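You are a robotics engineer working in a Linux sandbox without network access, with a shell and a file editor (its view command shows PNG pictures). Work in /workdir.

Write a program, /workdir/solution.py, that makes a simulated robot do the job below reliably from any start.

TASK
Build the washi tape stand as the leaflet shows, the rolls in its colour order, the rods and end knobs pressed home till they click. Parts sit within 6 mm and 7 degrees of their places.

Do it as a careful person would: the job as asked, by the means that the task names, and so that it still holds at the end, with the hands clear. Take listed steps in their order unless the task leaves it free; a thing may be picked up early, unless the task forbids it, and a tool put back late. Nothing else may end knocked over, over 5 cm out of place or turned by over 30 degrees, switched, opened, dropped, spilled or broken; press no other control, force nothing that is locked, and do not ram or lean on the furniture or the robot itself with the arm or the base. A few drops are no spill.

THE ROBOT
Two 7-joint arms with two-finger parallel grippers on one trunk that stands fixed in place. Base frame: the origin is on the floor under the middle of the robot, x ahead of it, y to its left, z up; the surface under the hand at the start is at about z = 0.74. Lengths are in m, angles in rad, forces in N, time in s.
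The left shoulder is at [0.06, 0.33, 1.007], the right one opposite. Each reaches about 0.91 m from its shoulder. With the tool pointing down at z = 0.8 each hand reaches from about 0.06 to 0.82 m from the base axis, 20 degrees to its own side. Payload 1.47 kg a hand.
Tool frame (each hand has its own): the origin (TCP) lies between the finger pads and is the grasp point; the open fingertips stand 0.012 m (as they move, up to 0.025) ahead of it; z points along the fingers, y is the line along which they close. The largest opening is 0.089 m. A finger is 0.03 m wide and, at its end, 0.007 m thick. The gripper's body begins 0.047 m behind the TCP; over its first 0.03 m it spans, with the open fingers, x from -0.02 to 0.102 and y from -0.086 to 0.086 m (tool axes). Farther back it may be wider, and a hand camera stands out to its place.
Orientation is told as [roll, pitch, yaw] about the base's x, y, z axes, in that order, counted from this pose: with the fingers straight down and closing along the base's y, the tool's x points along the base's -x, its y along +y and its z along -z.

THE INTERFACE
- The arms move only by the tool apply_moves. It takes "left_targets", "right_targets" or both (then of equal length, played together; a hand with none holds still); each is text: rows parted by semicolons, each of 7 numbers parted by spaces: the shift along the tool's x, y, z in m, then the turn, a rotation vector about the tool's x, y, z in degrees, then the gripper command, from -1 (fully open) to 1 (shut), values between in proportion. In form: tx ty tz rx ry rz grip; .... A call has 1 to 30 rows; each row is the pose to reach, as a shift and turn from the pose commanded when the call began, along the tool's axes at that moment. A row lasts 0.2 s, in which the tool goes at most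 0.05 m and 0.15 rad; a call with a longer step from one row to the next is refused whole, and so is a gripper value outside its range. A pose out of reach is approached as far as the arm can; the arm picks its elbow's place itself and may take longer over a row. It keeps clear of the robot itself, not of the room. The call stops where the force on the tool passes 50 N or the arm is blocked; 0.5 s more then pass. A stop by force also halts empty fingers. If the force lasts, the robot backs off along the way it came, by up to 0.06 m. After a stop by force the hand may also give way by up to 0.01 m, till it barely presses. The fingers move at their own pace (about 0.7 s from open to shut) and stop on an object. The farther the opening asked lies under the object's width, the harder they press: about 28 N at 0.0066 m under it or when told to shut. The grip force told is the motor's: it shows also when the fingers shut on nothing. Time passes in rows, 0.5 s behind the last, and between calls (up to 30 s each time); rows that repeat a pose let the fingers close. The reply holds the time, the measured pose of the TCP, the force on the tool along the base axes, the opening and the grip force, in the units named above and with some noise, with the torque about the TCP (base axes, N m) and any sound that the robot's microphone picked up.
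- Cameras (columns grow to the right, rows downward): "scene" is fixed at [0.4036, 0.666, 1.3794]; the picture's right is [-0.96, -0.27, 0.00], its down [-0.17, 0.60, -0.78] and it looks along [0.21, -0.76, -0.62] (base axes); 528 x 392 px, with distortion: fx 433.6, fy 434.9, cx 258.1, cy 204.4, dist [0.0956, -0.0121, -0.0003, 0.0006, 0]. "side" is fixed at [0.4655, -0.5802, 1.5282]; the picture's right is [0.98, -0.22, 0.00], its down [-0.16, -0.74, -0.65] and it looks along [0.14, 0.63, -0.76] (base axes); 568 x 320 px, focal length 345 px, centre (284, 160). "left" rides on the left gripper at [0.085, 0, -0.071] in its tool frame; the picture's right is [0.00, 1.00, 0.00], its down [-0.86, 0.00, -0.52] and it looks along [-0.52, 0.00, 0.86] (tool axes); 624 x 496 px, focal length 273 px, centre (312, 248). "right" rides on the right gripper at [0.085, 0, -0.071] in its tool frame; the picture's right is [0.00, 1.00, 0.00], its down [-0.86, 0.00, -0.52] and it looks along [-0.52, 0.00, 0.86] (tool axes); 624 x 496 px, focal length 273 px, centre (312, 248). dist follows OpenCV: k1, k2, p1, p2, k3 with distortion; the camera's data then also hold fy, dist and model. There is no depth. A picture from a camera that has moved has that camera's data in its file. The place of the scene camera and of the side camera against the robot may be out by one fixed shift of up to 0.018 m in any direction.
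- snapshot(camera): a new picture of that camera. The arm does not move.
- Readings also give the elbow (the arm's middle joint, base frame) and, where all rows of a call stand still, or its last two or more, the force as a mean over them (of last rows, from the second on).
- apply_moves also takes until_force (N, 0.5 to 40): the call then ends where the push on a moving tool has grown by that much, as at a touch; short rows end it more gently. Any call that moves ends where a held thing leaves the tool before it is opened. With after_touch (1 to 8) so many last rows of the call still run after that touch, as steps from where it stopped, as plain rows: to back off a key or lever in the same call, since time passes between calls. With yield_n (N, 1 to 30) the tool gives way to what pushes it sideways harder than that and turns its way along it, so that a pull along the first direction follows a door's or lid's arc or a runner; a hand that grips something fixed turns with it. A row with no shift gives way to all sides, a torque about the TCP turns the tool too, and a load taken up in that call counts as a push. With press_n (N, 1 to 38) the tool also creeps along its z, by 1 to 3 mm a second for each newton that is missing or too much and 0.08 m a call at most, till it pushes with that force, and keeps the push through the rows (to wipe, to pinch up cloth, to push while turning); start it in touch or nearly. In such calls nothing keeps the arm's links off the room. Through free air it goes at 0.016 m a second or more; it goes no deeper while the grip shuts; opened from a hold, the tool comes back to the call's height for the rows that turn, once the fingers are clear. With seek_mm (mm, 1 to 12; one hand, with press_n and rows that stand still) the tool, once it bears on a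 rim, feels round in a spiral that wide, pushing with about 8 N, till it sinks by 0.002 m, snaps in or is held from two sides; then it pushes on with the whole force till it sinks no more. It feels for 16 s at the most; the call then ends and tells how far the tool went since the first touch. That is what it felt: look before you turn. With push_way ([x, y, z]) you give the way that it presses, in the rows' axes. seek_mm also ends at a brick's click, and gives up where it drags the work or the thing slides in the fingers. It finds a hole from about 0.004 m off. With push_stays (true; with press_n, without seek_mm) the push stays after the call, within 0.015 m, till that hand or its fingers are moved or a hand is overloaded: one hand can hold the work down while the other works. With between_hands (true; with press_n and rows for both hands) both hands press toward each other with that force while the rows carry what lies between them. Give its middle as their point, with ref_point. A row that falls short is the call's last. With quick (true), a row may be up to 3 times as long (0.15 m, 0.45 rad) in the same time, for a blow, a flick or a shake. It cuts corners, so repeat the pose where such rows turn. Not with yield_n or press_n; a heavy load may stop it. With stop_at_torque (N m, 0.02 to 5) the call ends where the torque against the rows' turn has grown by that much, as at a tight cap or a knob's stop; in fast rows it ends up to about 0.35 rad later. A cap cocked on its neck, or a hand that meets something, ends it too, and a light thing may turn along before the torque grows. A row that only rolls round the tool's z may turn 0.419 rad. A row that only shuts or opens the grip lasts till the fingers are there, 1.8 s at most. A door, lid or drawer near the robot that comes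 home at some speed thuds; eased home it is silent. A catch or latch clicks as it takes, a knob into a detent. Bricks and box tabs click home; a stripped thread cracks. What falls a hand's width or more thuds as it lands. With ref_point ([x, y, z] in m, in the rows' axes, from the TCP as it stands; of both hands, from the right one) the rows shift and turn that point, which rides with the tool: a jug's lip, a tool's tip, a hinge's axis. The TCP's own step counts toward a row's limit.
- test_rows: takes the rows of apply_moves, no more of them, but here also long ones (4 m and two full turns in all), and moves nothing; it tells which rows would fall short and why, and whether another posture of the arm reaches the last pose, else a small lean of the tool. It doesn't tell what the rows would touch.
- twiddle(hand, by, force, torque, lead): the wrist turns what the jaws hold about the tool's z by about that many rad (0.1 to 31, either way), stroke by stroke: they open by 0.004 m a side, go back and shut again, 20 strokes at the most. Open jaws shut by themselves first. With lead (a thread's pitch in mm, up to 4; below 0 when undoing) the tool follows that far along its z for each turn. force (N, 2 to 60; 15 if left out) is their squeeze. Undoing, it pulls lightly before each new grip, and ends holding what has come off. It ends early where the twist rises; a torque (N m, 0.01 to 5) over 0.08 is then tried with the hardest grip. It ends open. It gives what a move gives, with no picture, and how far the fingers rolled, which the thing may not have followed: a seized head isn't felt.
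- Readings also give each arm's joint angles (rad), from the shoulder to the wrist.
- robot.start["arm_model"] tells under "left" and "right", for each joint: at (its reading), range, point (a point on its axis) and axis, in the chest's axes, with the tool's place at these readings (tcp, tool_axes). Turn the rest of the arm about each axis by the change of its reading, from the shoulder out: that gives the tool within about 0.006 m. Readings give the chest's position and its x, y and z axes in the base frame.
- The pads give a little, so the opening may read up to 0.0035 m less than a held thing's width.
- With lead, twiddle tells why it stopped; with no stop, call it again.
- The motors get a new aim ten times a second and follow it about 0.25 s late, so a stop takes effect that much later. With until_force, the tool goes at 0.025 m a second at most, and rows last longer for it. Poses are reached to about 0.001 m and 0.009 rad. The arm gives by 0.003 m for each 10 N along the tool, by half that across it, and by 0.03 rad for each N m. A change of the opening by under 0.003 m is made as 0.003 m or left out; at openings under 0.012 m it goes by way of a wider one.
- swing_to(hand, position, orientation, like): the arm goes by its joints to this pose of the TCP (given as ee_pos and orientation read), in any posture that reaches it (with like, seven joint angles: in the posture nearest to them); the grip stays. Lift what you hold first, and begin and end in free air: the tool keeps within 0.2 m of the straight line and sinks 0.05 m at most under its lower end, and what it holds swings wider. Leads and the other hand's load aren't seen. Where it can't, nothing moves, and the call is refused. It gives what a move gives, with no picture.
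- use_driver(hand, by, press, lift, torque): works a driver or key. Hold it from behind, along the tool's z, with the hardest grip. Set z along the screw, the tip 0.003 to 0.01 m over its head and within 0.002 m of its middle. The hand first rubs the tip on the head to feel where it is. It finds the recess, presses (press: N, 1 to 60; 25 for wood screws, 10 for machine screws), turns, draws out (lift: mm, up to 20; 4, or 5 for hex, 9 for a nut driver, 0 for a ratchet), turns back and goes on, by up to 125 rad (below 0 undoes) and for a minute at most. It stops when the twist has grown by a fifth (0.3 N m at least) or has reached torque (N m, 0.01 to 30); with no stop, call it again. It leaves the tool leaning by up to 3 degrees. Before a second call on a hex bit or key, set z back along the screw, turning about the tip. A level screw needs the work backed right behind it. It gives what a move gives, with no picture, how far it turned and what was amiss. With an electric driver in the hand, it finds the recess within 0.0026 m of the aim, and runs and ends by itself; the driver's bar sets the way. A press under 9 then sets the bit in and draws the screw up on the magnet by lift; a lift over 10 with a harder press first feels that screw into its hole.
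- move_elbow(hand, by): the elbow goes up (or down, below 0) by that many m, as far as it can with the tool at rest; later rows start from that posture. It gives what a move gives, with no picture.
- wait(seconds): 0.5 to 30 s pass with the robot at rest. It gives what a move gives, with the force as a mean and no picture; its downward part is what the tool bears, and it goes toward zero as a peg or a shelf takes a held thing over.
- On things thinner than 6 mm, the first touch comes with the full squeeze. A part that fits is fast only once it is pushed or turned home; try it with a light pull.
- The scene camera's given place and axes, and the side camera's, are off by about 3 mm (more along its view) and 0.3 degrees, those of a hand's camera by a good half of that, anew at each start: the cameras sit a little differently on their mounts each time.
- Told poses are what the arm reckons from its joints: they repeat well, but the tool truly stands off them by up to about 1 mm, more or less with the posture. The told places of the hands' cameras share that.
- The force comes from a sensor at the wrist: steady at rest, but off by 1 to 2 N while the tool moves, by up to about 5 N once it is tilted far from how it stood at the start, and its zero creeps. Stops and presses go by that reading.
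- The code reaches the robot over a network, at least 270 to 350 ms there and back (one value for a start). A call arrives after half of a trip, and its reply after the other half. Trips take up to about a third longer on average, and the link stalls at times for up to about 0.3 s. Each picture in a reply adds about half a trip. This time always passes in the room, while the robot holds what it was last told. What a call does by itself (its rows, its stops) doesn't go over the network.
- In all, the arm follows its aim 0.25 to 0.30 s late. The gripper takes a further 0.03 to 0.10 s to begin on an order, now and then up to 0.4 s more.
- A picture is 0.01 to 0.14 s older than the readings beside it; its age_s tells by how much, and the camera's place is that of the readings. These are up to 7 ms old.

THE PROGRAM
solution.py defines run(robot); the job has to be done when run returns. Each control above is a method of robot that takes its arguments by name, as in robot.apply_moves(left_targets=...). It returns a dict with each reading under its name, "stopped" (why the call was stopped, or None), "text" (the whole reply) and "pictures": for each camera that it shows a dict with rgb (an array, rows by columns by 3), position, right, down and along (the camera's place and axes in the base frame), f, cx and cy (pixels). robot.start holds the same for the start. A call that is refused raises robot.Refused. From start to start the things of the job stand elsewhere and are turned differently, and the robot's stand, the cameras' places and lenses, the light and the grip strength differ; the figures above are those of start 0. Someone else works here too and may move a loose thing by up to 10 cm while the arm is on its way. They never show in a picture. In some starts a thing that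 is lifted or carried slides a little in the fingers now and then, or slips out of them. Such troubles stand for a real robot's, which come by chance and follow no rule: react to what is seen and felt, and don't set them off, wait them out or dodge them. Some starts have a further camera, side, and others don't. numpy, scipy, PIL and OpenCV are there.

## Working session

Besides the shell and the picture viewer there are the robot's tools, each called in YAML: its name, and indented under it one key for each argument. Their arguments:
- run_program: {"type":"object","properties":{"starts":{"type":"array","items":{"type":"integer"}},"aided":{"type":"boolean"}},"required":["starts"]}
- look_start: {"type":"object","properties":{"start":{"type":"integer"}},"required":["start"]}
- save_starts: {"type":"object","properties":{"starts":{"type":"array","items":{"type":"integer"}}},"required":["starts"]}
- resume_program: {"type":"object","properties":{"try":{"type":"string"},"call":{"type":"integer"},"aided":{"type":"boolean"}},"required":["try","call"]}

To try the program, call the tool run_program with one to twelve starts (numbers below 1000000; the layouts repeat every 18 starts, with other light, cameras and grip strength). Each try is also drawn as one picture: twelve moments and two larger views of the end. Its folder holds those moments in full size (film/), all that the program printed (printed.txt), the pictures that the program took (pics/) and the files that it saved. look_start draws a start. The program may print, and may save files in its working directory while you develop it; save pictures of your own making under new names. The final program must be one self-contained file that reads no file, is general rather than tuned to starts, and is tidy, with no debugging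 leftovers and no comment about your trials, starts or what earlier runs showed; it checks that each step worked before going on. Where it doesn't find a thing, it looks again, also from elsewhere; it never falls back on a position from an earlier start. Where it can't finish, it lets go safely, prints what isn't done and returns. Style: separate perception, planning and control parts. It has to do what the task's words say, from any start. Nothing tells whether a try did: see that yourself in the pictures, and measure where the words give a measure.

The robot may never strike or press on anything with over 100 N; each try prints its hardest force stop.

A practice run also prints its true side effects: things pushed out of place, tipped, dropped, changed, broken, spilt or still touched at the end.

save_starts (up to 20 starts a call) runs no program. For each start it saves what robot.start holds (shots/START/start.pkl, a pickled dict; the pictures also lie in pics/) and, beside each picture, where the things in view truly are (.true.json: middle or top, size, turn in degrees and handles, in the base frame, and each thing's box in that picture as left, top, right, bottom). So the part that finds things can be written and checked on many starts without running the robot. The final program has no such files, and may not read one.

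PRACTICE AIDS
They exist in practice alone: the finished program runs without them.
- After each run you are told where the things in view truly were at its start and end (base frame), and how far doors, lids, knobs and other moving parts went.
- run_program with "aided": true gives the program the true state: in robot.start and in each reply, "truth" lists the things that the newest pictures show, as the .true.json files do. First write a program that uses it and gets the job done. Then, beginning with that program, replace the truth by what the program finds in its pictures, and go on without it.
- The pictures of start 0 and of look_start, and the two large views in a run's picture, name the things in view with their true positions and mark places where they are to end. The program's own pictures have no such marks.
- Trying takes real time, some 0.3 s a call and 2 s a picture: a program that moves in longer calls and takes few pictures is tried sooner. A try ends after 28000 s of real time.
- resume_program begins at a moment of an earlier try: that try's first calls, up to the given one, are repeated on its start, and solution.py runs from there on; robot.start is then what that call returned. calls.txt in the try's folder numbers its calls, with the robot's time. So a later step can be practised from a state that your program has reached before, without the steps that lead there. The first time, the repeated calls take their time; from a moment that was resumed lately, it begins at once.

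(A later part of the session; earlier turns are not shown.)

```bash
cd /workdir; cat src/i_control.py
```

```text
# ======================================================================================
# Control: the hands
# ======================================================================================

class Setback(Exception):
    """Something did not work out; the step may be tried again."""


class Dropped(Setback):
    def __init__(self, name, place):
        super().__init__(f"the {name} slipped out of the fingers")
        self.name, self.place = name, place


class Misfit(Setback):
    """The part sits in the fingers so that it cannot be set in; it has to be taken anew."""


class Refusal(Setback):
    """The robot would not do a move."""


class Hands:
    """The two arms as the readings tell them, what they hold, and their plain moves."""

    def __init__(self, robot):
        self.robot, self.reading, self.clicks = robot, robot.start, 0
        self.grips = dict.fromkeys(HANDS, -1.0)
        self.loads, self.widths = dict.fromkeys(HANDS), dict.fromkeys(HANDS)
        self.aims = {hand: self.tool(hand) for hand in HANDS}

    def tool(self, hand):
        axes = Rotation.from_euler("xyz", self.reading[hand + "_orientation"]).as_matrix() @ TOOL_DOWN
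        return pose(self.reading[hand + "_ee_pos"], axes)

    def place(self, hand):
        return np.array(self.reading[hand + "_ee_pos"])

    def opening(self, hand):
        return self.reading[hand + "_opening"]

    def force(self, hand):
        return np.array(self.reading[hand + "_ft_force"])

    def state(self, hand):
        return ArmState(np.array(self.reading[hand + "_joint angles"]), self.opening(hand), self.loads[hand])

    def call(self, control, aims, **arguments):
        """Works one of the robot's controls, which leaves hands with new aims; tells whether it ran to its end."""
        try:
            self.reading = getattr(self.robot, control)(**arguments)
        except self.robot.Refused as refusal:
            raise Refusal(f"{control} was refused: {refusal}") from None
        self.aims.update({hand: self.tool(hand) for hand in HANDS} if self.reading["stopped"] else aims)
        self.clicks += "snap" in str(self.reading.get("heard"))
        for hand, load in self.loads.items():
            if load is not None and self.opening(hand) < self.widths[hand] - 6 * MM:
                self.loads[hand] = None
                raise Dropped(load.name, apply(self.tool(hand), load.centre))
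        return not self.reading["stopped"]

    def play(self, paths, **options):
        """Plays a row for each pose in the paths of the hands named."""
        def row(hand, T):
            step = inverse(self.aims[hand]) @ T
            return " ".join(f"{value:.5f}" for value in (*step[:3, 3], *rotvec(step[:3, :3]) / DEG, self.grips[hand]))

        rows = {hand + "_targets": "; ".join(row(hand, T) for T in path) for hand, path in paths.items()}
        return self.call("apply_moves", {hand: path[-1] for hand, path in paths.items()}, **rows, **options)

    def nudge(self, shifts):
        """Shifts the aims of hands."""
        return self.play({hand: [shifted(self.aims[hand], shift)] for hand, shift in shifts.items()})

    def relax(self, hands, way):
        """Takes back the strain with which the hands press along the way."""
        strains = {hand: ((self.aims[hand][:3, 3] - self.place(hand)) @ way) * way for hand in hands}
        count = int(max(map(norm, strains.values())) / (3.5 * MM)) + 1
        self.play({hand: [shifted(self.aims[hand], -k / count * strains[hand]) for k in range(1, count + 1)] for hand in hands})

    def move(self, hand, targets, step=0.02, touch=None):
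        """Goes in straight lines through the targets, or till it meets `touch` newtons; tells whether it got there."""
        path, guard = [self.aims[hand]], {"until_force": touch} if touch else {}
        for target in targets:
            distance, angle = gap(path[-1], target)
            count = int(max(distance / step, angle / 0.1)) + 1
            path += [blend(path[-1], target, k / count) for k in range(1, count + 1)]
        return all(self.play({hand: path[first:first + 30]}, **guard) for first in range(1, len(path), 30))

    def reach(self, hand, *targets, touch=None):
        """Goes through free air; it is a setback if the hand does not get there."""
        if not self.move(hand, targets, touch=touch) or gap(self.tool(hand), targets[-1])[0] > 6 * MM:
            raise Setback(f"the {hand} hand was held up on its way")

    def swing(self, hand, tool, posture):
        with warnings.catch_warnings():
            warnings.simplefilter("ignore")
            orientation = Rotation.from_matrix(tool[:3, :3] @ TOOL_DOWN).as_euler("xyz")
        if not self.call("swing_to", {hand: tool}, hand=hand, position=tool[:3, 3].tolist(),
                         orientation=orientation.tolist(), like=posture.tolist()):
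            raise Setback(f"the {hand} arm was stopped: {self.reading['stopped']}")

    def open_to(self, hand, opening):
        """Sets the fingers, and lets go of what they hold."""
        self.loads[hand], self.grips[hand] = None, float(np.clip(1 - 2 * opening / WIDEST, -1, 1))
        self.play({hand: [self.aims[hand]]})

    def shut_on(self, hand, width):
        """Tells whether the fingers came to rest on something of that width."""
        self.open_to(hand, 0.0)
        self.widths[hand] = width
        return abs(self.opening(hand) - width) < 4 * MM

    def shot(self, hand):
        self.call("wait", {}, seconds=0.5)
        screens = [Thing("hand", hand_shape(self.opening(each), whole=each != hand), self.tool(each)) for each in HANDS]
        screens += [load.at(self.tool(each) @ load.pose) for each, load in self.loads.items() if load is not None]
        return Shot(hand, self.robot.snapshot(camera=hand)["pictures"][hand], self.tool(hand), screens)


# ======================================================================================
# Control: skills
# ======================================================================================

RUN_UP = 4 * MM
SLIDE_LIMITS, SNAP_LIMITS = (7.0, 12.0), (11.0, 33.0)
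SEARCH = [np.zeros(3)] * 2 + [*circle(1.2 * MM, count=4), *circle(2.2 * MM, count=6)]


def give(force, way):
    """The shift with which a hand yields to the part of a force that lies across its way."""
    aside = force - (force @ way) * way
    return unit(aside) * np.clip(norm(aside) - 0.7, 0, 4) * 0.35 * MM


class Skills:
    """Looking, taking, laying down, holding the upright, and setting parts in. Each checks its own outcome."""

    def __init__(self, hands, scene, planner):
        self.hands, self.scene, self.planner = hands, scene, planner
        self.manoeuvres = Manoeuvres(planner, hands.state)
        self.held_level = None

    def look(self, hand):
        return self.scene.view(self.hands.shot(hand))

    def travel(self, hand, plan):
        """Swings the arm to where the plan begins, by another way if the robot will not go the first."""
        if plan is None:
            raise Setback(f"the {hand} hand has no room")
        if hand == "left":
            self.let_go()
        for _ in range(4):
            state, space = self.hands.state(hand), self.planner.space(hand, self.hands.state(other(hand)))
            way = self.planner.route(hand, state.posture, plan.posture, space, tool_points(state.opening, state.load))
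            if way is None:
                break
            if all(self.swing(hand, posture) for posture in way):
                return
        raise Setback(f"the {hand} arm has no clear way")

    def swing(self, hand, posture):
        """Tells whether the arm took the posture."""
        try:
            self.hands.swing(hand, self.planner.arms[hand].forward(posture)[0][0], posture)
            if np.abs(self.hands.state(hand).posture - posture).max() < 0.4:
                return True
        except Refusal:
            pass
        self.planner.refused[hand].append(posture)
        return False

    def rest(self, hand):
        if hand == "left":
            self.let_go()
        if abs(self.hands.place(hand)[1]) < 0.55 or self.hands.place(hand)[2] < 1.05:
            self.travel(hand, self.manoeuvres.rest(hand))

    def look_at(self, hand, point, bearing=0.0):
        """A view of the point from above, or None if the arm has no room for it."""
        plan = self.manoeuvres.look(hand, point, bearing)
        if plan is None:
            return None
        self.travel(hand, plan)
        return self.look(hand)

    def release(self, hand):
        """Opens the fingers a little and draws them back."""
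        self.hands.open_to(hand, self.hands.opening(hand) + RELEASE)
        self.hands.move(hand, [backed(self.hands.aims[hand], STANDOFF)], step=0.012)

    def take(self, hand, name, plan):
        """Picks a part up as planned, after a last look. Tells False if that look calls for another plan."""
        planned, grasp, opening = plan.note
        if hand == "left":
            self.let_go()
        self.hands.open_to(hand, opening)
        self.travel(hand, plan)
        view = self.look(hand)
        if not self.scene.find(name, [view]):
            self.scene.lose(name)
            return False
        self.scene.review([view], near=self.scene[name].centre, spare=[name])
        tool = most_like(self.scene[name], planned) @ grasp.tool
        path = pick_path(tool)
        distance, angle = gap(path[0], plan.poses[0])
        clear, as_planned = (self.manoeuvres.clearance(hand, poses, opening, name) for poses in (path, plan.poses))
        if distance > 0.015 or angle > 12 * DEG or clear < np.clip(as_planned - 1 * MM, -3 * MM, -1 * MM):
            return False
        if not self.hands.move(hand, [path[1], tool], step=5 * MM, touch=6):
            if gap(self.hands.tool(hand), tool)[0] > 3.5 * MM:
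                self.hands.move(hand, [path[0]])
                raise Setback("the fingers met something on their way down")
            self.hands.nudge({hand: 1.2 * MM * EZ})
        if not self.hands.shut_on(hand, grasp.width):
            self.hands.open_to(hand, opening)
            self.hands.move(hand, [path[0]])
            raise Setback("the fingers did not close on it")
        self.hands.loads[hand] = self.scene.things.pop(name).at(inverse(grasp.tool))
        self.hands.move(hand, path[-2:], step=0.012)
        return True

    def see_load(self, hand, view):
        """Finds how the part sits in the fingers; tells whether it shows there."""
        load = measure_load(self.hands.loads[hand], self.hands.tool(hand), view)
        if load is not None:
            self.hands.loads[hand] = load
        return load is not None

    def lay_down(self, hand, wanted=lambda thing: True):
        """Lays the held part on a free spot of the board."""
        self.see_load(hand, self.look(hand))
        load = self.hands.loads[hand]
        plan = self.manoeuvres.lay_down(hand, load, self.hands.widths[hand], wanted)
        self.travel(hand, plan)
        self.lower(hand, shifted(plan.poses[2], -1.5 * MM * EZ))
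        self.scene.put(load.at(plan.note))

    def lower(self, hand, tool):
        """Goes down to the pose, or till the held part touches, and lets go."""
        self.hands.move(hand, [tool], step=4 * MM, touch=4)
        self.release(hand)

    def hold(self, level):
        """Steadies the upright with the left hand at the given height."""
        if self.held_level == level:
            return
        self.let_go()
        self.hands.open_to("left", HOLD_OPENING)
        plan = self.manoeuvres.hold(level)
        self.travel("left", plan)
        if not self.scene.measure_stand(self.look("left")):
            raise Setback("the stand is not where it was")
        tool = hold_pose(self.scene["upright"].pose, level, plan.note)
        self.held_level = level
        if not (self.hands.move("left", [backed(tool, 0.05), tool], touch=6) and self.hands.shut_on("left", UPRIGHT_WIDTH * MM)):
            self.let_go()
            raise Setback("the left hand did not get hold of the upright")

    def let_go(self):
        if self.held_level is not None:
            self.held_level = None
            self.hands.open_to("left", HOLD_OPENING)
            self.hands.move("left", [backed(self.hands.aims["left"], STANDOFF)], step=0.012)

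    def line_up(self, seat):
        """Brings the held part before its seat, with both in sight; gives the pose that the part is to reach."""
        for _ in range(3):
            view = self.look("right")
            if not self.see_load("right", view):
                raise Misfit("it does not show in the fingers")
            goal = self.scene.measure_seat(seat, view)
            if goal is None:
                raise Setback("the seat does not show")
            load = self.hands.loads["right"]
            if seat.host != "base":
                goal = most_like(load.at(goal), self.hands.tool("right") @ load.pose)
            lookout = seat_path(seat, goal, load.pose)[0]
            distance, angle = gap(self.hands.tool("right"), lookout)
            if distance < 8 * MM and angle < 7 * DEG:
                return goal
            if distance > 0.02 or angle > 10 * DEG:
                self.travel("right", self.manoeuvres.seat(seat, load.pose, self.hands.widths["right"], self.hands.state("left")))
            else:
                self.hands.reach("right", lookout)
        raise Setback("the part does not line up with its seat")

    def feed(self, way, travel, step, limits, enough=0.0):
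        """Feeds the right hand along the way while the left keeps the stand in its place; both give way sideways.

        It ends after the travel, at a click, or where the push passes a limit: the first of the two,
        or the second once it has gone far enough. Gives how far it went.
        """
        hands, clicks = self.hands, self.hands.clicks
        working = ("right",) if self.held_level is None else HANDS
        start, zero = ({hand: read(hand) for hand in HANDS} for read in (hands.place, hands.force))
        for _ in range(30):
            moved = {hand: (hands.place(hand) - start[hand]) @ way for hand in HANDS}
            forces = {hand: hands.force(hand) - zero[hand] for hand in working}
            gone, push = moved["right"] - moved["left"], -forces["right"] @ way
            if hands.clicks > clicks or gone > travel - 0.7 * MM or push > limits[int(gone > enough)]:
                break
            steps = {"right": min(step if push < 3 else 2.5 * MM, travel - gone + 0.5 * MM), "left": -np.clip(moved["left"], 0, 3 * MM)}
            if not hands.nudge({hand: steps[hand] * way + give(forces[hand], way) for hand in working}):
                break
        if push > 2:
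            hands.relax(working, way)
        return gone

    def enter(self, seat):
        """Feels the held part into its seat, and presses it home if it is one that snaps."""
        for offset in SEARCH:
            goal = self.line_up(seat) @ pose(offset)
            lookout, clear, mouth = seat_path(seat, goal, self.hands.loads["right"].pose)[:3]
            way, clicks = -goal[:3, 2], self.hands.clicks
            self.hands.reach("right", clear, shifted(mouth, -RUN_UP * way))
            beyond, step, limits = (5 * MM, 4 * MM, SNAP_LIMITS) if seat.snaps else (1 * MM, 6 * MM, SLIDE_LIMITS)
            gone = self.feed(way, RUN_UP + seat.depth + beyond, step, limits, RUN_UP + seat.hold)
            if gone > RUN_UP + seat.hold or self.hands.clicks > clicks:
                return
            self.hands.move("right", [clear, lookout], step=0.01)
        raise Misfit("it does not go in")

    def check(self, seat):
        """Whether the part shows in its seat, from where the right hand is or else from before the seat."""
        if self.scene.shows_mounted(seat, self.look("right")):
            return True
        self.travel("right", self.manoeuvres.inspect(seat))
        return self.scene.shows_mounted(seat, self.look("right"))

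    def push_home(self, seat):
        """Presses a part that sticks in its seat with the shut fingertips."""
        self.hands.open_to("right", 0.0)
        plan = self.manoeuvres.push(seat.part)
        self.travel("right", plan)
        goal = self.scene.measure_seat(seat, self.look("right"))
        if goal is None:
            raise Setback("the seat does not show")
        lookout, clear, end = push_path(self.scene[seat.part].at(goal), plan.note)
        self.hands.reach("right", clear, shifted(end, (seat.depth + RUN_UP) * goal[:3, 2]))
        self.feed(-goal[:3, 2], RUN_UP + seat.depth + 5 * MM, 4 * MM, SNAP_LIMITS)
        self.hands.move("right", [clear, lookout], step=0.01)
```

```bash
cd /workdir; cat src/j_job.py src/g_scene.py
```

```text
# ======================================================================================
# The job
# ======================================================================================

ATTEMPTS = 10
OVERVIEW_HEIGHT = 1.13


class GiveUp(Exception):
    """The job cannot be finished."""


class Job:
    def __init__(self, robot):
        self.hands = Hands(robot)
        cameras = {hand: Camera(robot.start["pictures"][hand], self.hands.tool(hand)) for hand in HANDS}
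        self.scene = Scene(cameras)
        self.skills = Skills(self.hands, self.scene, Planner(robot.start, self.scene))
        self.manoeuvres = self.skills.manoeuvres
        self.steps, self.clicks_before = seats(), 0

    def overview(self):
        """Looks down from high above, from further places if need be, till the fixtures are found; gives the views."""
        shots = []
        for places in (((0.32, 0.2, -0.15), (0.55, 0.2, -0.15)), ((0.43, 0.4, -0.35),), ((0.65, 0.3, -0.1),)):
            for x, *ys in places:
                for hand, y in zip(HANDS, ys):
                    self.hands.move(hand, [pose((x, y, OVERVIEW_HEIGHT), TOOL_DOWN)], step=0.035)
                shots += [self.hands.shot(hand) for hand in HANDS]
            for hand, camera in self.scene.cameras.items():
                camera.calibrate([shot for shot in shots if shot.hand == hand])
            if self.scene.take_in_fixtures(shots):
                return [self.scene.view(shot) for shot in shots]
        raise GiveUp("the board, the base, the holder and the leaflet were not all found")

    def sweep(self, bearing=0.0):
        """Closer views of the whole board, each hand taking its own side."""
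        views = []
        for hand, sides in (("left", (0.08, 0.27)), ("right", (-0.31, -0.1))):
            self.skills.rest(other(hand))
            views += [self.skills.look_at(hand, self.scene["board"].centre + side * EY, bearing) for side in sides]
        return [view for view in views if view is not None]

    def survey(self):
        views = self.overview() + self.sweep()
        for name in ("leaflet", "base", "holder", *LOOSE_PARTS):
            self.scene.find(name, views)

    def search(self, name):
        """Looks for a part: round the place where it was lost, then all over the board from one side after another."""
        views = []
        if name in self.scene.lost:
            place = np.append(self.scene.lost[name][:2], BOARD_Z)
            hand = "left" if place[1] > 0.15 else "right"
            self.skills.rest(other(hand))
            views = [self.skills.look_at(hand, place, bearing) for bearing in (-35 * DEG, 35 * DEG)]
        for bearing in (0, 70 * DEG, -70 * DEG, None):
            views = [view for view in views if view is not None]
            if views and self.scene.find(name, views, TRUSTED + 0.1 * (bearing is not None)):
                return self.scene.review(views, spare=[name])
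            if bearing is not None:
                views += self.sweep(bearing)
                self.scene.review(views, spare=[name])
        raise GiveUp(f"the {name} was not found")

    def partner(self, level):
        """The left arm as it will be while a part is set in."""
        if level is None or level == self.skills.held_level:
            return self.hands.state("left") if level else self.manoeuvres.parked("left")
        return self.manoeuvres.holding(level) or self.manoeuvres.parked("left")

    def fetch(self, seat, level):
        """Gets the part into the right hand, in a grasp in which it can be seated."""
        name = seat.part
        grasps = self.manoeuvres.seatable(seat, self.partner(level))
        if not grasps:
            raise Setback("its seat is out of reach")
        for _ in range(6):
            if name not in self.scene.things:
                self.search(name)
            plan = self.manoeuvres.pick("right", self.scene[name], grasps)
            if plan is None or plan.cost > 6:
                alone = self.manoeuvres.pick("right", self.scene[name], grasps, self.manoeuvres.parked("left"))
                if alone is not None and (plan is None or alone.cost < plan.cost - 1.5):
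                    self.skills.rest("left")
                    plan = self.manoeuvres.pick("right", self.scene[name], grasps)
            if plan is None and not self.relay(name, grasps) and not self.clear_round(name):
                raise Setback("there is no room for the fingers round it")
            if plan is not None and self.skills.take("right", name, plan):
                return
        raise Setback("it could not be taken")

    def relay(self, name, grasps, later=None):
        """Moves a part, in any grasp and with either hand, to where the right hand can take it in one of the grasps.

        `later` are the manoeuvres of the scene as it will be by then, if that is not as it is now.
        Tells False if there is no room for the fingers round the part.
        """
        thing, parked, later = self.scene[name], self.manoeuvres.parked, later or self.manoeuvres
        anyhow = GRASPS[thing.shape] + SPARE_GRASPS[thing.shape]
        for fit in (ROOMY, NARROW, BRUSHING):
            plans = {hand: self.manoeuvres.pick(hand, thing, anyhow, parked(other(hand)), [fit]) for hand in HANDS}
            if any(plans.values()):
                break
        else:
            return False
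        hand = min(filter(plans.get, HANDS), key=lambda hand: plans[hand].cost)
        self.skills.let_go()
        self.skills.rest(other(hand))
        if self.skills.take(hand, name, plans[hand]):
            self.skills.lay_down(hand, lambda laid: later.pick("right", laid, grasps, parked("left"), [ROOMY]) is not None)
            self.skills.rest("left")
        return True

    def clear_round(self, name):
        """Moves away a loose part that lies close by; tells whether there was one that could be."""
        distances = {each: norm(self.scene[each].centre - self.scene[name].centre) - self.scene[each].shape.radius
                     for each in LOOSE_PARTS if each in self.scene.things and each not in (name, *self.scene.mounted)}
        near = [each for each in sorted(distances, key=distances.get) if distances[each] < 0.06]
        return any(self.relay(each, GRASPS[self.scene[each].shape]) for each in near)

    def make_room(self):
        """Moves away the parts that lie so near the slot that they could not be taken once the upright is in it."""
        slot = apply(self.scene["base"].pose, SLOT_PLACE * MM * EY)
        for index, seat in enumerate(self.steps):
            for _ in range(3):
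                if index == 0 or seat.part not in self.scene.things or norm(self.scene[seat.part].centre - slot) > 0.14:
                    break
                later = self.manoeuvres.after(self.steps[:index])
                grasps = later.seatable(seat, later.parked("left"))
                easy = later.pick("right", self.scene[seat.part], grasps, later.parked("left"), [ROOMY]) is not None
                if easy or not self.relay(seat.part, grasps, later):
                    break

    def steadying_level(self, seat):
        """The height at which the left hand is to hold the upright in this step, if at all."""
        return seat.level or (None if seat.host == "base" else self.skills.held_level or HOLE_HEIGHT["short rod"] * MM)

    def set_in(self, seat):
        """Takes the part, sets it into its seat and lets go of it."""
        if self.hands.loads["right"] is None:
            if seat.host == "base":
                self.make_room()
            self.fetch(seat, self.steadying_level(seat))
        level = self.steadying_level(seat)
        plan = self.manoeuvres.seat(seat, self.hands.loads["right"].pose, self.hands.widths["right"], self.partner(level))
        if plan is None:
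            raise Misfit("it cannot be set in as it is held")
        self.skills.travel("right", plan)
        if level is not None:
            self.skills.hold(level)
        self.clicks_before = self.hands.clicks
        with suppress(Dropped):
            self.skills.enter(seat)
        self.scene.mount(seat)
        self.skills.release("right")

    def mount(self, seat):
        """One step of the leaflet, with its check: a click where one is due, else a look."""
        if seat.part not in self.scene.mounted:
            self.set_in(seat)
        if seat.snaps and self.hands.clicks > self.clicks_before:
            return
        if not self.skills.check(seat):
            self.scene.lose(seat.part)
            raise Setback("it is not on the stand")
        if seat.snaps:
            self.skills.hold(seat.level)
            self.skills.push_home(seat)
            if self.hands.clicks == self.clicks_before:
                raise Setback("it did not click")

    def regroup(self, seat, setback, count):
        """Gets ready for another attempt: with more room, with free hands and, now and then, with a fresh look at all."""
        afresh = count % 3 == 0
        if count > 1 and self.hands.loads["left"] is None:
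            self.skills.rest("left")
        for hand, load in self.hands.loads.items():
            if load is not None and (afresh or isinstance(setback, Misfit) or (hand, load.name) != ("right", seat.part)):
                self.skills.lay_down(hand)
        if afresh:
            views = self.sweep()
            self.scene.find_stand(views)
            self.scene.review(views)

    def carry_out(self, seat):
        last = None
        for count in range(ATTEMPTS):
            try:
                if last is not None:
                    self.regroup(seat, last, count)
                return self.mount(seat)
            except Setback as setback:
                print(f"{seat.part}: {setback}")
                last = setback
                if isinstance(setback, Dropped):
                    self.scene.lose(setback.name, setback.place)
        raise GiveUp(f"the {seat.part} could not be put in its place")

    def build(self):
        self.survey()
        while self.steps:
            self.carry_out(self.steps[0])
            self.steps.pop(0)

    def leave(self):
        """Lets go of the stand, lays down what is still held and takes both hands away."""
        with suppress(Setback):
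            self.skills.let_go()
        for hand in HANDS:
            with suppress(Setback):
                if self.hands.loads[hand] is not None:
                    self.skills.lay_down(hand)
            with suppress(Setback):
                if self.hands.loads[hand] is not None:
                    self.skills.lower(hand, shifted(self.hands.aims[hand], (TABLE_Z - self.hands.place(hand)[2]) * EZ))
            with suppress(Setback):
                if "board" in self.scene.things:
                    self.skills.rest(hand)


def run(robot):
    job = Job(robot)
    try:
        job.build()
        print("The stand is built.")
    except Exception as reason:
        print(f"Stopped: {reason}. Not done: {', '.join(seat.part for seat in job.steps)}.")
    job.leave()


# ======================================================================================
# Perception: the cameras and what is known of the scene
# ======================================================================================

TRUSTED = 0.42
LOOSE_PARTS = ("upright", *LONG_ORDER, *SHORT_ORDER, *RODS, *KNOBS)


def straightened(picture):
    """The picture without lens distortion."""
    if picture.get("dist") is None:
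        return picture
    f, cx, cy = picture["f"], picture["cx"] - 0.5, picture["cy"] - 0.5
    lens, ideal = (np.array([[f, 0, cx], [0, fy, cy], [0, 0, 1.0]]) for fy in (picture.get("fy", f), f))
    return {**picture, "rgb": cv2.undistort(np.asarray(picture["rgb"]), lens, np.array(picture["dist"]), None, ideal)}


@dataclass
class Shot:
    """A picture with the state of the hands when it was taken."""
    hand: str
    picture: dict
    tool: np.ndarray
    screens: list


class Camera:
    """How a camera sits on its hand, and how it tints colours."""

    def __init__(self, picture, tool):
        told = pose(picture["position"], axes_from(np.array(picture["along"]), picture["right"]))
        self.mount, self.cast = inverse(tool) @ told, None

    def calibrate(self, shots):
        """Finds the true mount from where the wide open fingers show."""
        views = [View(straightened(shot.picture), self.mount) for shot in shots]
        fit = fit_pose(Thing("fingers", finger_outline(), pose()), views, looseness(2.5, 0.2),
                       reaches=(14, 10, 7, 4, 2.5, 1.5, 1, 1), pivot=self.mount[:3, 3])
        if fit.support > 0.6:
            self.mount = inverse(fit.pose) @ self.mount


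def slack_of(thing):
    """How loosely to look for a thing that was seen before: one that rests flat will do so still."""
    return FLAT if np.abs(thing.pose[2, :3]).max() > np.cos(0.2 * DEG) else LEANING


def square(point, reach):
    return point[:2] - reach, point[:2] + reach


def slips(load):
    """Ways in which a held part may sit otherwise than thought, the likeliest first.

    Between flat fingers it can only shift along them and turn about the line in which they close.
    """
    for along, across, turn in sorted(product((0, -8, 8), (0, -8, 8), (0, -18, 18)), key=np.count_nonzero):
        yield pose((across * MM, 0, (12 + along) * MM), rot(turn * DEG * EY)) @ pose((0, 0, -0.012)) @ load.pose
    if load.shape not in (ROLL, KNOB):
        for along, turn in product((-16, 16, -28, 28, -40, 40, 0), (0, -18, 18, -36, 36)):
            yield pose(axes=rot(turn * DEG * EY)) @ load.pose @ pose(along * MM * EZ)


def measure_load(load, tool, view):
    """The held part with its pose in the tool frame as the hand's own camera sees it, or None."""
    view.screens = [screen for screen in view.screens if screen.name != load.name]
    if load.name in RODS and brass_shown(load.at(tool @ load.pose), [view], []) < -0.5:
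        guesses = [load, turned_round(load)]
    else:
        guesses = [load]
    best, most = load.at(tool @ load.pose), 0.0
    for poses in zip(*map(slips, guesses)):
        for T in poses:
            fit = fit_pose(load.at(tool @ T), [view], looseness((4, 0.5, 4), (0.7, 8, 0.7)), tool[:3, :3],
                           reaches=(14, 10, 7, 4, 2.5, 1.5, 1, 1), pivot=apply(tool, (0, 0, 0.012)))
            merit = fit.support * (fit.count > 60) * (1 + 0.25 * min(brass_shown(load.at(fit.pose), [view], []), 0))
            if merit > most:
                best, most = load.at(fit.pose), merit
        if most > 0.62:
            break
    view.screens.append(best)
    return load.at(inverse(tool) @ best.pose) if most > 0.35 else None


class Scene:
    """Where everything is: fixtures, loose parts, and the parts that are already on the stand."""

    def __init__(self, cameras):
        self.cameras, self.things, self.lost = cameras, {}, {}
        self.mounted = {"base": pose()}

    def __getitem__(self, name):
        return self.things[name]

    def put(self, thing):
        self.things[thing.name] = thing

    def lose(self, name, place=None):
        """Forgets where a part is, all but the place where it was last."""
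        self.lost[name] = self[name].centre if place is None else place
        self.things.pop(name, None)
        self.mounted.pop(name, None)

    def copy(self):
        scene = Scene(self.cameras)
        scene.things, scene.mounted = dict(self.things), dict(self.mounted)
        return scene

    def apart_from(self, *names):
        return [thing for name, thing in self.things.items() if name not in (*names, "board")]

    def view(self, shot):
        camera = self.cameras[shot.hand]
        view = View(straightened(shot.picture), shot.tool @ camera.mount, shot.screens)
        if camera.cast is not None:
            classify(view, self["board"], camera.cast)
        return view

    def take_in_fixtures(self, shots):
        """Finds the board, the leaflet, the base and the holder; tells whether all were found."""
        views = [self.view(shot) for shot in shots]
        board, support = find_board(views)
        if support < 0.3:
            return False
        self.put(board)
        for hand, camera in self.cameras.items():
            camera.cast = colour_cast([view for view, shot in zip(views, shots) if shot.hand == hand], board)
        views, middle = [self.view(shot) for shot in shots], board.centre[:2]
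        for name, low, high in (("leaflet", (0.1, -0.45), (0.45, 0.45)), ("base", -BOARD_HALF, BOARD_HALF),
                                ("holder", -BOARD_HALF, BOARD_HALF)):
            thing, merit = locate(name, views, (middle + low, middle + high), self.apart_from(name), board)
            if merit < 0.3:
                return False
            self.put(thing)
        return True

    def work_area(self):
        return square(self["board"].centre, BOARD_HALF + (0.1, 0.16))

    def in_sight(self, thing, views):
        skin, others = apply(thing.pose, thing.shape.skin), self.apart_from(thing.name)
        return max(view.sees(skin, thing, others).mean() for view in views) > 0.22

    def find(self, name, views, least=TRUSTED):
        """Looks for a part in the views, first near its last place; tells whether it is there."""
        searches = [(self.work_area(), [])]
        if name in self.things:
            last = self[name]
            guesses = [(thing.pose, slack_of(last)) for thing in ([last, turned_round(last)] if name in RODS else [last])]
            searches.insert(0, (square(last.centre, last.shape.radius + 0.03), guesses))
        best = (None, 0.0)
        for area, guesses in searches:
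            found = locate(name, views, area, self.apart_from(name), self["board"], guesses)
            best = max(best, found, key=lambda result: result[1])
            if best[1] > least + 0.1:
                break
        if best[1] > least:
            self.put(best[0])
        return best[1] > least

    def review(self, views, near=None, spare=()):
        """Brings the places of loose parts up to date where the views show them well."""
        for name in LOOSE_PARTS:
            thing = self.things.get(name)
            if name in (*self.mounted, *spare) or thing is None or (near is not None and norm(thing.centre - near) > 0.2):
                continue
            merit = 0.0
            if self.in_sight(thing, views):
                thing, merit = best_guess(name, [(thing.pose, slack_of(thing))], views, self.apart_from(name))
            if merit > TRUSTED + 0.1:
                self.put(thing)
            else:
                self.find(name, views, TRUSTED + 0.15)

    def mount(self, seat):
        """Takes a part to be in its seat. A roll pushes those before it along the rod."""
        place = self.mounted[seat.host] @ seat.place
        for count, colour in enumerate(reversed(rolls_before(seat.part)), 1):
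            self.mounted[colour] = place @ pose((0, 0, -count * ROLL_WIDTH * MM))
        self.mounted[seat.part] = place
        self.place_stand(self["base"].pose)

    def place_stand(self, base):
        for name, place in self.mounted.items():
            self.put(Thing(name, KINDS[name].shape, base @ place))

    def merged(self, names, frame):
        """The named things as one, in the frame of one of them."""
        back = inverse(self[frame].pose)
        return Thing(frame, joined([self[name].at(back @ self[name].pose) for name in names]), self[frame].pose)

    def measure_stand(self, *views, guesses=()):
        """Fits the stand as built so far to the views, from where it was and from other guesses; tells whether it shows."""
        firm = [name for name in self.mounted if KINDS[name].shape is not ROLL]
        stand = self.merged(firm, "base")
        fits = [fit_pose(stand.at(T), views, looseness((5, 5, 1), (0.05, 0.05, 3)), others=self.apart_from(*firm),
                         reaches=(12, 8, 6, 4, 2.5, 2)) for T in (stand.pose, *guesses)]
        fit = max(fits, key=lambda fit: fit.support)
        if fit.support > 0.3:
            self.place_stand(pose(np.append(fit.pose[:2, 3], BOARD_Z), axes_from(EZ, fit.pose[:3, 0])))
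        return fit.support > 0.3

    def find_stand(self, views):
        """Looks for the stand in views from above, in case it was moved."""
        last = self["base"].pose
        spots = candidates(KINDS["base"], views, square(last[:3, 3], 0.22), self.apart_from(*self.mounted), self["board"])
        guesses = [spot @ spin(np.pi * (spot[:3, 1] @ last[:3, 1] < 0)) for _, spot in spots]
        return self.measure_stand(*sharpest(views, self["base"].centre), guesses=guesses)

    def measure_seat(self, seat, view):
        """The pose that the part is to have in its seat, from a close view of the seat's mouth; or None."""
        if not self.measure_stand(view):
            return None
        # Of a rod that is full little shows, but its last roll hangs on it with small play.
        rim = ROLLS_ON[seat.host][-1:] if seat.part in KNOBS else ()
        host = self.merged((seat.host, *rim), seat.host)
        mouth = apply(host.pose @ seat.place, (0, 0, seat.nose + seat.depth))
        fits = [fit_pose(host.at(shifted(host.pose, shift)), [view], looseness(2, 0.5), others=self.apart_from(seat.host, *rim),
                         reaches=(4, 4, 2.5, 1.5, 1, 1), pivot=mouth + shift)
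                for shift in grid((0, -2, 2), [0], (0, -2, 2, -4)) * MM]
        fit = max(fits, key=lambda fit: fit.support - 15 * gap(fit.pose, host.pose)[0])
        return shifted(fit.pose @ seat.place, len(rim) * (BORE - ROD_RADIUS) * MM * EZ) if fit.support > 0.3 else None

    def shows_mounted(self, seat, view):
        """Whether the view shows the part in its seat, if perhaps not yet home."""
        self.measure_stand(view)
        part, others = self[seat.part], self.apart_from(seat.part)
        if part.shape is ROLL:
            return colour_share(part, part.name, [view], others)[0] > 0.5
        outs = (0, 0.5, 1) if seat.snaps else (0,)
        fits = [fit_pose(part.at(part.pose @ pose(out * seat.depth * EZ)), [view], looseness(2, 2), others=others,
                         reaches=(10, 7, 4, 2.5, 1.5, 1)) for out in outs]
        return any(fit.support > 0.55 and fit.count > 40 for fit in fits)
```

```bash
cd /workdir; cat src/e_fit.py src/f_find.py
```

```text
# ======================================================================================
# Perception: fitting shapes to the edges in pictures
# ======================================================================================

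class View:
    """One picture of a hand camera, with the camera's pose and the things that may block its sight."""

    def __init__(self, picture, T, screens=()):
        self.rgb = cv2.GaussianBlur(np.asarray(picture["rgb"], np.float32), (0, 0), 0.6)
        self.f, self.middle = picture["f"], np.array([picture["cx"], picture["cy"]])
        self.size = np.array(self.rgb.shape[1::-1])
        self.pose, self.screens = T, list(screens)

    def project(self, points):
        """Pixel places and depths of points in the base frame."""
        local = (points - self.pose[:3, 3]) @ self.pose[:3, :3]
        return self.middle + self.f * local[..., :2] / np.maximum(local[..., 2:], 5 * MM), local[..., 2]

    def sample(self, pixels, image=None):
        flat = (pixels.reshape(-1, pixels.shape[-2], 2) - 0.5).astype(np.float32)
        values = cv2.remap(self.rgb if image is None else image, flat, None, cv2.INTER_LINEAR,
                           borderMode=cv2.BORDER_REPLICATE)
        return values.reshape(pixels.shape[:-1] + values.shape[2:])

    def sees(self, points, own=None, others=()):
        """Which points are in the picture and hidden neither by their own thing nor by others."""
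        pixels, depth = self.project(points)
        seen = (depth > 15 * MM) & (pixels > 4).all(-1) & (pixels < self.size - 4).all(-1)
        eye = self.pose[:3, 3]
        blockers = [(thing, 1.0 * MM) for thing in [*self.screens, *others]] + [(own, -0.15 * MM)] * (own is not None)
        for thing, grow in blockers:
            back = inverse(thing.pose)
            local_eye, local = apply(back, eye), apply(back, points)
            rays = unit(local - local_eye)
            for solid in thing.shape.solids:
                near = seen & (norm(np.cross(rays, solid.centre - local_eye)) < solid.radius + 2 * MM)
                if near.any():
                    seen[near] = ~solid.hides(local_eye, local[near], grow)
        return seen

    def outline(self, thing, others=(), spacing=2.5):
        """Evenly spread points (in the thing's frame) on its visible edges, with the edges' normals in the picture."""
        segments = [thing.shape.lines]
        for solid in thing.shape.solids:
            pixels, depth = self.project(apply(thing.pose, solid.corners))
            if solid.smooth and depth.min() > 10 * MM:
                segments.append(loop(solid.corners[cv2.convexHull(pixels.astype(np.float32), returnPoints=False)[:, 0]]))
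        segments = np.vstack(segments)
        pixels, depth = self.project(apply(thing.pose, segments))
        keep = (depth.min(1) > 10 * MM) & (pixels.max(1) > 0).all(1) & (pixels.min(1) < self.size).all(1)
        segments, runs = segments[keep], pixels[keep, 1] - pixels[keep, 0]
        if not keep.any():
            return np.zeros((0, 3)), np.zeros((0, 2))
        lengths = norm(runs)
        ends = np.cumsum(lengths)
        stops = np.arange(spacing / 2, ends[-1], max(spacing, ends[-1] / 900))
        index = np.searchsorted(ends, stops)
        share = ((ends[index] - stops) / lengths[index])[:, None]
        points = share * segments[index, 0] + (1 - share) * segments[index, 1]
        seen = self.sees(apply(thing.pose, points), thing, others)
        return points[seen], unit(runs[index][seen])[:, ::-1] * (1, -1)

    def edges_near(self, pixels, normals, reach):
        """For each pixel, the offset along its normal to the likeliest edge, and that edge's contrast (0 to 1)."""
        offsets = np.arange(-np.ceil(1.5 * reach) - 1.5, np.ceil(1.5 * reach) + 1.6, 0.5)
        lines = pixels[:, None] + offsets[:, None] * normals[:, None]
        along = (normals[:, ::-1] * (1, -1))[:, None]
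        colours = sum(self.sample(lines + step * along) for step in (-1, 0, 1)) / 3
        change = norm(colours[:, 3:] - colours[:, :-3])
        before, here, after = change[:, :-2], change[:, 1:-1], change[:, 2:]
        places = offsets[1:-4] + 0.75 + 0.25 * (after - before) / np.maximum(2 * here - before - after, 1e-6)
        share = here / (colours[:, 4:-1].mean(2) + colours[:, 1:-4].mean(2) + 60)
        contrast = np.where((here >= before) & (here > after), np.clip((share - 0.012) / (share + 0.05), 0, 1), 0)
        best = (contrast * np.exp(-0.5 * np.minimum((places / reach) ** 2, 50))).argmax(1)
        rows = np.arange(len(pixels))
        return np.where(contrast[rows, best] > 0, places[rows, best], 0), contrast[rows, best]


@dataclass
class Fit:
    pose: np.ndarray
    support: float
    count: int


def looseness(shift, turn):
    """How far a pose may be off: shifts in mm and turns in degrees, along and about three axes."""
    return np.concatenate([np.broadcast_to(shift, 3) * MM, np.broadcast_to(turn, 3) * DEG])


def fit_pose(thing, views, slack, axes=np.eye(3), others=(), reaches=(6, 4, 2.5, 1.5, 1, 1), pivot=None):
    """Moves the thing, within the slack (told in the given axes), till its edges lie on those in the views.

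    The support is the share of the visible edge points that end on an edge in a picture.
    """
    pivot = thing.centre if pivot is None else pivot
    state, support, count = np.zeros(6), 0.0, 0

    def moved():
        turn = rot(axes @ state[3:])
        return pose(pivot + axes @ state[:3] - turn @ pivot, turn) @ thing.pose

    for reach in reaches:
        T, rows, misses, weights = moved(), [], [], []
        for view in views:
            points, normals = view.outline(thing.at(T), others)
            if len(points) == 0:
                continue
            points = apply(T, points)
            pixels, depth = view.project(points)
            offset, contrast = view.edges_near(pixels, normals, reach)
            inward = -(normals * (pixels - view.middle)).sum(1) / view.f
            pull = (np.column_stack([normals, inward]) * (view.f / depth)[:, None]) @ view.pose[:3, :3].T
            lever = points - pivot - axes @ state[:3]
            rows.append(np.hstack([pull @ axes, np.cross(lever, pull) @ axes]) * slack)
            misses.append(offset)
            weights.append(contrast)
        if not rows:
            return Fit(thing.pose, 0.0, 0)
        J, miss, contrast = np.vstack(rows), np.concatenate(misses), np.concatenate(weights)
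        step = np.zeros(6)
        for width in (1.0, 0.7, 0.5, 0.4):
            weight = 0.5 * contrast / (1 + ((miss - J @ step) / (width * reach)) ** 2) ** 2 / max(reach / 2, 1) ** 2
            step = np.linalg.solve(J.T @ (weight[:, None] * J) + np.eye(6), J.T @ (weight * miss) - state / slack)
        state = state + step * slack
        support = np.mean(np.minimum(contrast / 0.3, 1) * np.exp(-0.5 * ((miss - J @ step) / 0.7) ** 2))
        count = len(miss)
    return Fit(moved(), support, count)


# ======================================================================================
# Perception: finding the parts
# ======================================================================================

# Colours as (red, green, blue) over the board's grey, with their spread in tint and in log brightness.
PALETTE = {
    "red": ((1.78, 0.75, 0.74), 0.045, 0.5), "orange": ((1.92, 1.12, 0.59), 0.035, 0.5),
    "yellow": ((2.06, 1.81, 0.76), 0.04, 0.5), "green": ((0.87, 1.39, 0.82), 0.05, 0.5),
    "teal": ((0.56, 1.41, 1.40), 0.05, 0.5), "blue": ((0.70, 0.98, 1.56), 0.05, 0.5),
    "purple": ((1.05, 0.74, 1.34), 0.05, 0.5), "pink": ((2.01, 1.43, 1.65), 0.03, 0.4),
    "black": ((0.58, 0.56, 0.56), 0.03, 0.22), "grey": ((0.97, 0.97, 0.97), 0.02, 0.2),
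    "white": ((1.90, 1.85, 1.78), 0.02, 0.22), "wood": ((1.42, 1.08, 0.75), 0.025, 0.4),
    "table": ((1.55, 1.31, 1.00), 0.015, 0.25),
}


def tint(rgb):
    """Red against green, green against blue, and log brightness."""
    rgb = np.asarray(rgb, np.float32)
    total = rgb.sum(-1) + 0.03
    return (rgb[..., 0] - rgb[..., 1]) / total, (rgb[..., 1] - rgb[..., 2]) / total, np.log(total)


def cover(view, things, grow=0.0):
    """The pixels that the things take up."""
    mask = np.zeros(view.rgb.shape[:2], np.uint8)
    for thing in things:
        for solid in thing.shape.solids:
            points = solid.corners + grow * unit(solid.corners - solid.centre)
            if not solid.smooth:
                points = np.linspace(points[:, None], points[None], 12).reshape(-1, 3)
            pixels, depth = view.project(apply(thing.pose, points))
            if (depth > 10 * MM).sum() > 2:
                cv2.fillConvexPoly(mask, cv2.convexHull(pixels[depth > 10 * MM].astype(np.int32)), 1)
    return mask > 0


def colours_at(view, points):
    points = points[view.sees(points)]
    return view.sample(view.project(points)[0][None])[0] if len(points) else np.zeros((0, 3))


def board_spots(board, xs=np.linspace(-0.14, 0.14, 29), ys=np.linspace(-0.32, 0.32, 65), z=0.0):
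    return apply(board.pose, grid(xs, ys, [z]))


def colour_cast(views, board):
    """The tint that one camera gives to the grey board."""
    grey = np.median(np.vstack([colours_at(view, board_spots(board)) for view in views]), 0)
    return grey / grey.mean()


def classify(view, board, cast):
    """Gives the view, for each colour of the palette, a picture of how likely each pixel has it."""
    bare = colours_at(view, board_spots(board)) / cast
    red, blue, _ = tint(bare)
    bare = bare[np.hypot(red, blue) < 0.025]
    level = np.percentile(bare, 45) if len(bare) > 12 else 0.75 * np.median(view.rgb)
    rgb = view.rgb / np.float32(cast * level)
    palette = dict(PALETTE)
    rim = np.vstack([colours_at(view, board_spots(board, xs=(-0.17, 0.16), z=-9 * MM)),
                     colours_at(view, board_spots(board, ys=(-0.38, -0.35, 0.35, 0.38), z=-9 * MM))]) / (cast * level)
    rim = rim[tint(rim)[1] > 0.04]
    if len(rim) > 20:
        palette["table"] = (np.median(rim, 0), *palette["table"][1:])
    features, odds = tint(rgb), {}
    for name, (colour, spread, range_) in palette.items():
        red, blue, light = (a - b for a, b in zip(features, tint(colour)))
        odds[name] = (1 + ((red ** 2 + blue ** 2) / spread ** 2 + (light / range_) ** 2) / 8) ** -5.5 / (spread * range_)
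    on_board = cover(view, [board])
    odds["wood"] = odds["wood"] + odds["table"] * on_board
    odds["table"] = odds["table"] * ~on_board
    total = sum(odds.values()) + 1e-4
    view.likely = {name: (value / total).astype(np.float32) for name, value in odds.items()}


@dataclass
class Stance:
    """One way in which a part rests: its pose over a spot, the height of its telling section, and its turns."""
    rest: np.ndarray
    level: float
    turns: np.ndarray
    flips: tuple = (0.0,)


@dataclass
class Kind:
    shape: Shape
    colour: str
    stances: list
    cell: float = 2 * MM
    bore: float = 0.0


def half_turn(step):
    return np.arange(0, 180, step) * DEG


def rod_kind(name):
    length = ROD_LENGTH[name] * MM
    lying = Stance(pose((-length / 2, 0, 12 * MM), axes_from(EX, EZ)), 12 * MM, half_turn(12), (0, np.pi))
    return Kind(RODS[name], "wood", [lying])


KINDS = {colour: Kind(ROLL, colour, [Stance(pose((0, 0, 7.5 * MM)), 14 * MM, [0])], bore=BORE * MM)
         for colour in LONG_ORDER + SHORT_ORDER}
KINDS.update({
    "board": Kind(BOARD, "grey", [Stance(pose(), -1 * MM, np.arange(-24, 25, 3) * DEG)], 5 * MM),
    "leaflet": Kind(leaflet_shape(), "white", [Stance(pose(), 3 * MM, np.arange(-24, 25, 3) * DEG)], 5 * MM),
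    "base": Kind(BASE, "wood", [Stance(pose(), 30 * MM, half_turn(6), (0, np.pi))]),
    "holder": Kind(holder_shape(), "wood", [Stance(pose(), 14 * MM, half_turn(6))]),
    "upright": Kind(UPRIGHT, "white", [Stance(pose((-77 * MM, 0, 8 * MM), axes_from(EX, -EY)), 15 * MM,
                                              half_turn(5), (0, np.pi))]),
    "long rod": rod_kind("long rod"), "short rod": rod_kind("short rod"),
    "first knob": Kind(KNOB, "wood", [Stance(pose(), 12 * MM, [0])]),
})
KINDS["second knob"] = KINDS["first knob"]


def evidence(views, colour, cells, known):
    """For each cell, from -1 to 1, whether the views show the colour there; 0 where none sees it."""
    total, weight = np.zeros((2, *cells.shape[:2]))
    for view in views:
        pixels, depth = view.project(cells)
        free = np.float32(~cover(view, [*view.screens, *known], 2 * MM))
        free[[0, -1]], free[:, [0, -1]] = 0, 0
        eye = view.pose[:3, 3] - cells
        share = view.sample(pixels, free) * (depth > 0.02) * np.maximum(eye[..., 2], 0) / norm(eye) ** 3
        total += share * (2 * view.sample(pixels, view.likely[colour]) - 1)
        weight += share
    return np.float32(total / (weight + 0.05))


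def stencil(kind, stance, turn):
    """Weights that add up the part's section and take off a band around it."""
    cell = kind.cell
    reach = np.ceil(norm(apply(stance.rest, kind.shape.corners)[:, :2]).max() / cell) + 6
    steps = np.arange(-reach, reach + 1) * cell
    points = apply(inverse(spin(turn) @ stance.rest), grid(steps, steps, [stance.level]))
    outside = np.min([solid.distance(points) for solid in kind.shape.solids], 0)
    outside = np.maximum(outside, kind.bore - norm(points[:, :2])) if kind.bore else outside
    inside, band = outside < -0.5 * MM, (outside > 1.5 * cell) & (outside < 5 * cell)
    return np.float32(inside / inside.sum() - band / band.sum()).reshape(len(steps), -1)


def candidates(kind, views, area, known, board=None, count=3):
    """The best places of a kind within the area (two corners), as (stance, pose of the spot), by colour alone."""
    xs, ys = (np.arange(low, high, kind.cell) for low, high in zip(*area))
    found = []
    for stance in kind.stances:
        cells = grid(xs, ys, [BOARD_Z + stance.level]).reshape(len(xs), len(ys), 3)
        if board is not None:
            outside = (np.abs(apply(inverse(board.pose), cells)[..., :2]) - BOARD_HALF).max(-1)
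            cells[..., 2] -= (BOARD_Z - TABLE_Z) * np.clip(outside / 0.02, 0, 1)
        shown = evidence(views, kind.colour, cells, known)
        scores = np.array([cv2.filter2D(shown, -1, stencil(kind, stance, turn), borderType=cv2.BORDER_CONSTANT)
                           for turn in stance.turns])
        best = scores.max(0)
        for _ in range(count):
            i, j = np.unravel_index(best.argmax(), best.shape)
            if best[i, j] < 0.55:
                break
            spot = pose((xs[i], ys[j], BOARD_Z)) @ spin(stance.turns[scores[:, i, j].argmax()])
            found.append((best[i, j], stance, spot))
            best[norm(cells[..., :2] - (xs[i], ys[j])) < 14 * MM] = 0
    top = max([score for score, _, _ in found], default=0)
    return [(stance, spot) for score, stance, spot in found if score > 0.55 * top]


def beyond_edge(board, point):
    """How far a point lies outside the board (negative: on it), and the way out."""
    local = apply(inverse(board.pose), point)[:2]
    excess = np.abs(local) - BOARD_HALF
    axis = excess.argmax()
    return excess[axis], board.pose[:3, axis] * np.sign(local[axis])


FLAT, LEANING = looseness((8, 8, 1), (1.5, 1.5, 10)), looseness((8, 8, 3), 10)


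def resting(thing, board):
    """The poses, each with its slack, that a thing seen over a spot may have: on the board, the table or both."""
    outside, out = beyond_edge(board, thing.centre)
    reach = ((apply(thing.pose, thing.shape.solids[0].corners) - thing.centre) @ out).max()
    ways = [(thing.pose, FLAT)] if outside < 8 * MM else []
    lowered = shifted(thing.pose, (TABLE_Z - BOARD_Z) * EZ)
    if outside > reach - 8 * MM:
        ways.append((lowered, FLAT))
    if -8 * MM < outside < reach + 5 * MM:
        lean = rot(np.cross(EZ, out) * np.arctan2(BOARD_Z - TABLE_Z, reach + np.clip(outside, 0, reach)))
        heel = np.append((thing.centre + reach * out)[:2], TABLE_Z)
        ways.append((pose(heel - lean @ heel, lean) @ lowered, LEANING))
    return ways


def colour_share(thing, colour, views, known):
    """How much of the thing's visible surface has the colour, and how much of its surface was seen."""
    points, shares = apply(thing.pose, thing.shape.skin), [np.zeros(0)]
    for view in views:
        seen = points[view.sees(points, thing, known)]
        if len(seen):
            shares.append(view.sample(view.project(seen)[0][None], view.likely[colour])[0])
    shares = np.concatenate(shares)
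    return (shares.mean() if len(shares) else 0.0), len(shares) / max(len(points), 1)


def brass_shown(thing, views, known):
    """From -1 to 1, whether there is brass where the pose has it, which tells a part's ends or faces apart; 0 if unseen."""
    total, weight = 0.0, 1e-9
    for view in views:
        points = [apply(thing.pose, points) for points in (thing.shape.brass, thing.shape.skin)]
        points = [each[view.sees(each, thing, known)] for each in points]
        if min(map(len, points)) > 2:
            brass, body = (np.median(tint(view.sample(view.project(each)[0][None])[0])[1]) for each in points)
            share = len(points[0]) / norm(view.pose[:3, 3] - thing.centre) ** 2
            total, weight = total + share * np.clip((brass - body - 0.05) / 0.025, -1, 1), weight + share
    return total / weight


def sharpest(views, point, count=4):
    """The views that show a point best."""
    def rank(view):
        pixel, depth = view.project(point)
        inside = depth > 0.02 and (pixel > 10).all() and (pixel < view.size - 10).all()
        return norm(view.pose[:3, 3] - point) + 0.5 * (not view.sees(point[None])[0]) + 5 * (not inside)
    return [view for view in sorted(views, key=rank)[:count] if rank(view) < 5]


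def appraise(thing, slack, views, known, reaches=(6, 4, 2.5, 1.5, 1)):
    """Fits a guess to the pictures; gives the fitted thing and how well edges and colour agree with it."""
    views = sharpest(views, thing.centre)
    fit = fit_pose(thing, views, slack, others=known, reaches=reaches)
    thing = thing.at(fit.pose)
    if len(thing.shape.skin) == 0:
        return thing, fit.support
    share, seen = colour_share(thing, KINDS[thing.name].colour, views, known)
    return thing, fit.support * min(share / 0.7, 1) * min(seen / 0.2, 1) * (1 + 0.25 * brass_shown(thing, views, known))


def levelled(thing, guess, views, known):
    """The thing fitted once more, with the height and the level of the guess, which rests flat."""
    axes = rot(rotvec(thing.pose[:3, :3] @ guess.pose[:3, :3].T) * EZ) @ guess.pose[:3, :3]
    thing = thing.at(pose(np.append(thing.centre[:2], guess.centre[2]) - axes @ thing.shape.centre, axes))
    slack = looseness((3, 3, 0.002), (0.002, 0.002, 3))
    return thing.at(fit_pose(thing, sharpest(views, thing.centre), slack, others=known, reaches=(4, 3, 2, 2)).pose)


def best_guess(name, guesses, views, known):
    """Of the guessed poses, each with its slack, the one that fits best and its merit; or (None, 0)."""
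    kind, best = KINDS[name], (None, 0.0)
    reaches = (6, 4, 2.5, 1.5, 1) if kind.cell < 3 * MM else (14, 10, 6, 4, 2, 1.5)
    for T, slack in guesses:
        guess = Thing(name, kind.shape, T)
        thing, merit = appraise(guess, slack, views, known, reaches)
        if merit > best[1]:
            best = (levelled(thing, guess, views, known) if slack is FLAT else thing), merit
    return best


def locate(name, views, area, known, board, guesses=()):
    """The likeliest pose of a part in the area and its merit, or (None, 0)."""
    kind, guesses = KINDS[name], list(guesses)
    for stance, spot in candidates(kind, views, area, known, board):
        for flip in stance.flips:
            guesses += resting(Thing(name, kind.shape, spot @ spin(flip) @ stance.rest), board)
    if name in RODS:
        guesses += [(holder.pose @ pose((0, pocket * MM, (HOLDER_HEIGHT + 0.5) * MM)), looseness(1.5, 2))
                    for holder in known if holder.name == "holder" for pocket in POCKETS]
    if name == "leaflet":
        guesses = [(T @ pose((0, side, 0)), slack) for T, slack in guesses[:1] for side in np.arange(-5, 6) * 0.02]
    return best_guess(name, guesses, views, known)


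def find_board(views):
    """The grey board on the wooden table, and how well its edges agree with the views."""
    for view in views:
        red, blue, light = tint(view.rgb / np.median(view.rgb))
        view.likely = {"grey": np.float32((red + blue < 0.05) & (light < np.log(3.0)))}
    guesses = candidates(KINDS["board"], views, ((0.0, -0.8), (1.1, 0.8)), [], count=1)
    if not guesses:
        return None, 0.0
    board = Thing("board", BOARD, guesses[0][1])
    fit = fit_pose(board, views, looseness((10, 10, 0.2), (0.02, 0.02, 3)), reaches=(12, 8, 5, 3, 2, 1.5))
    return board.at(fit.pose), fit.support
```

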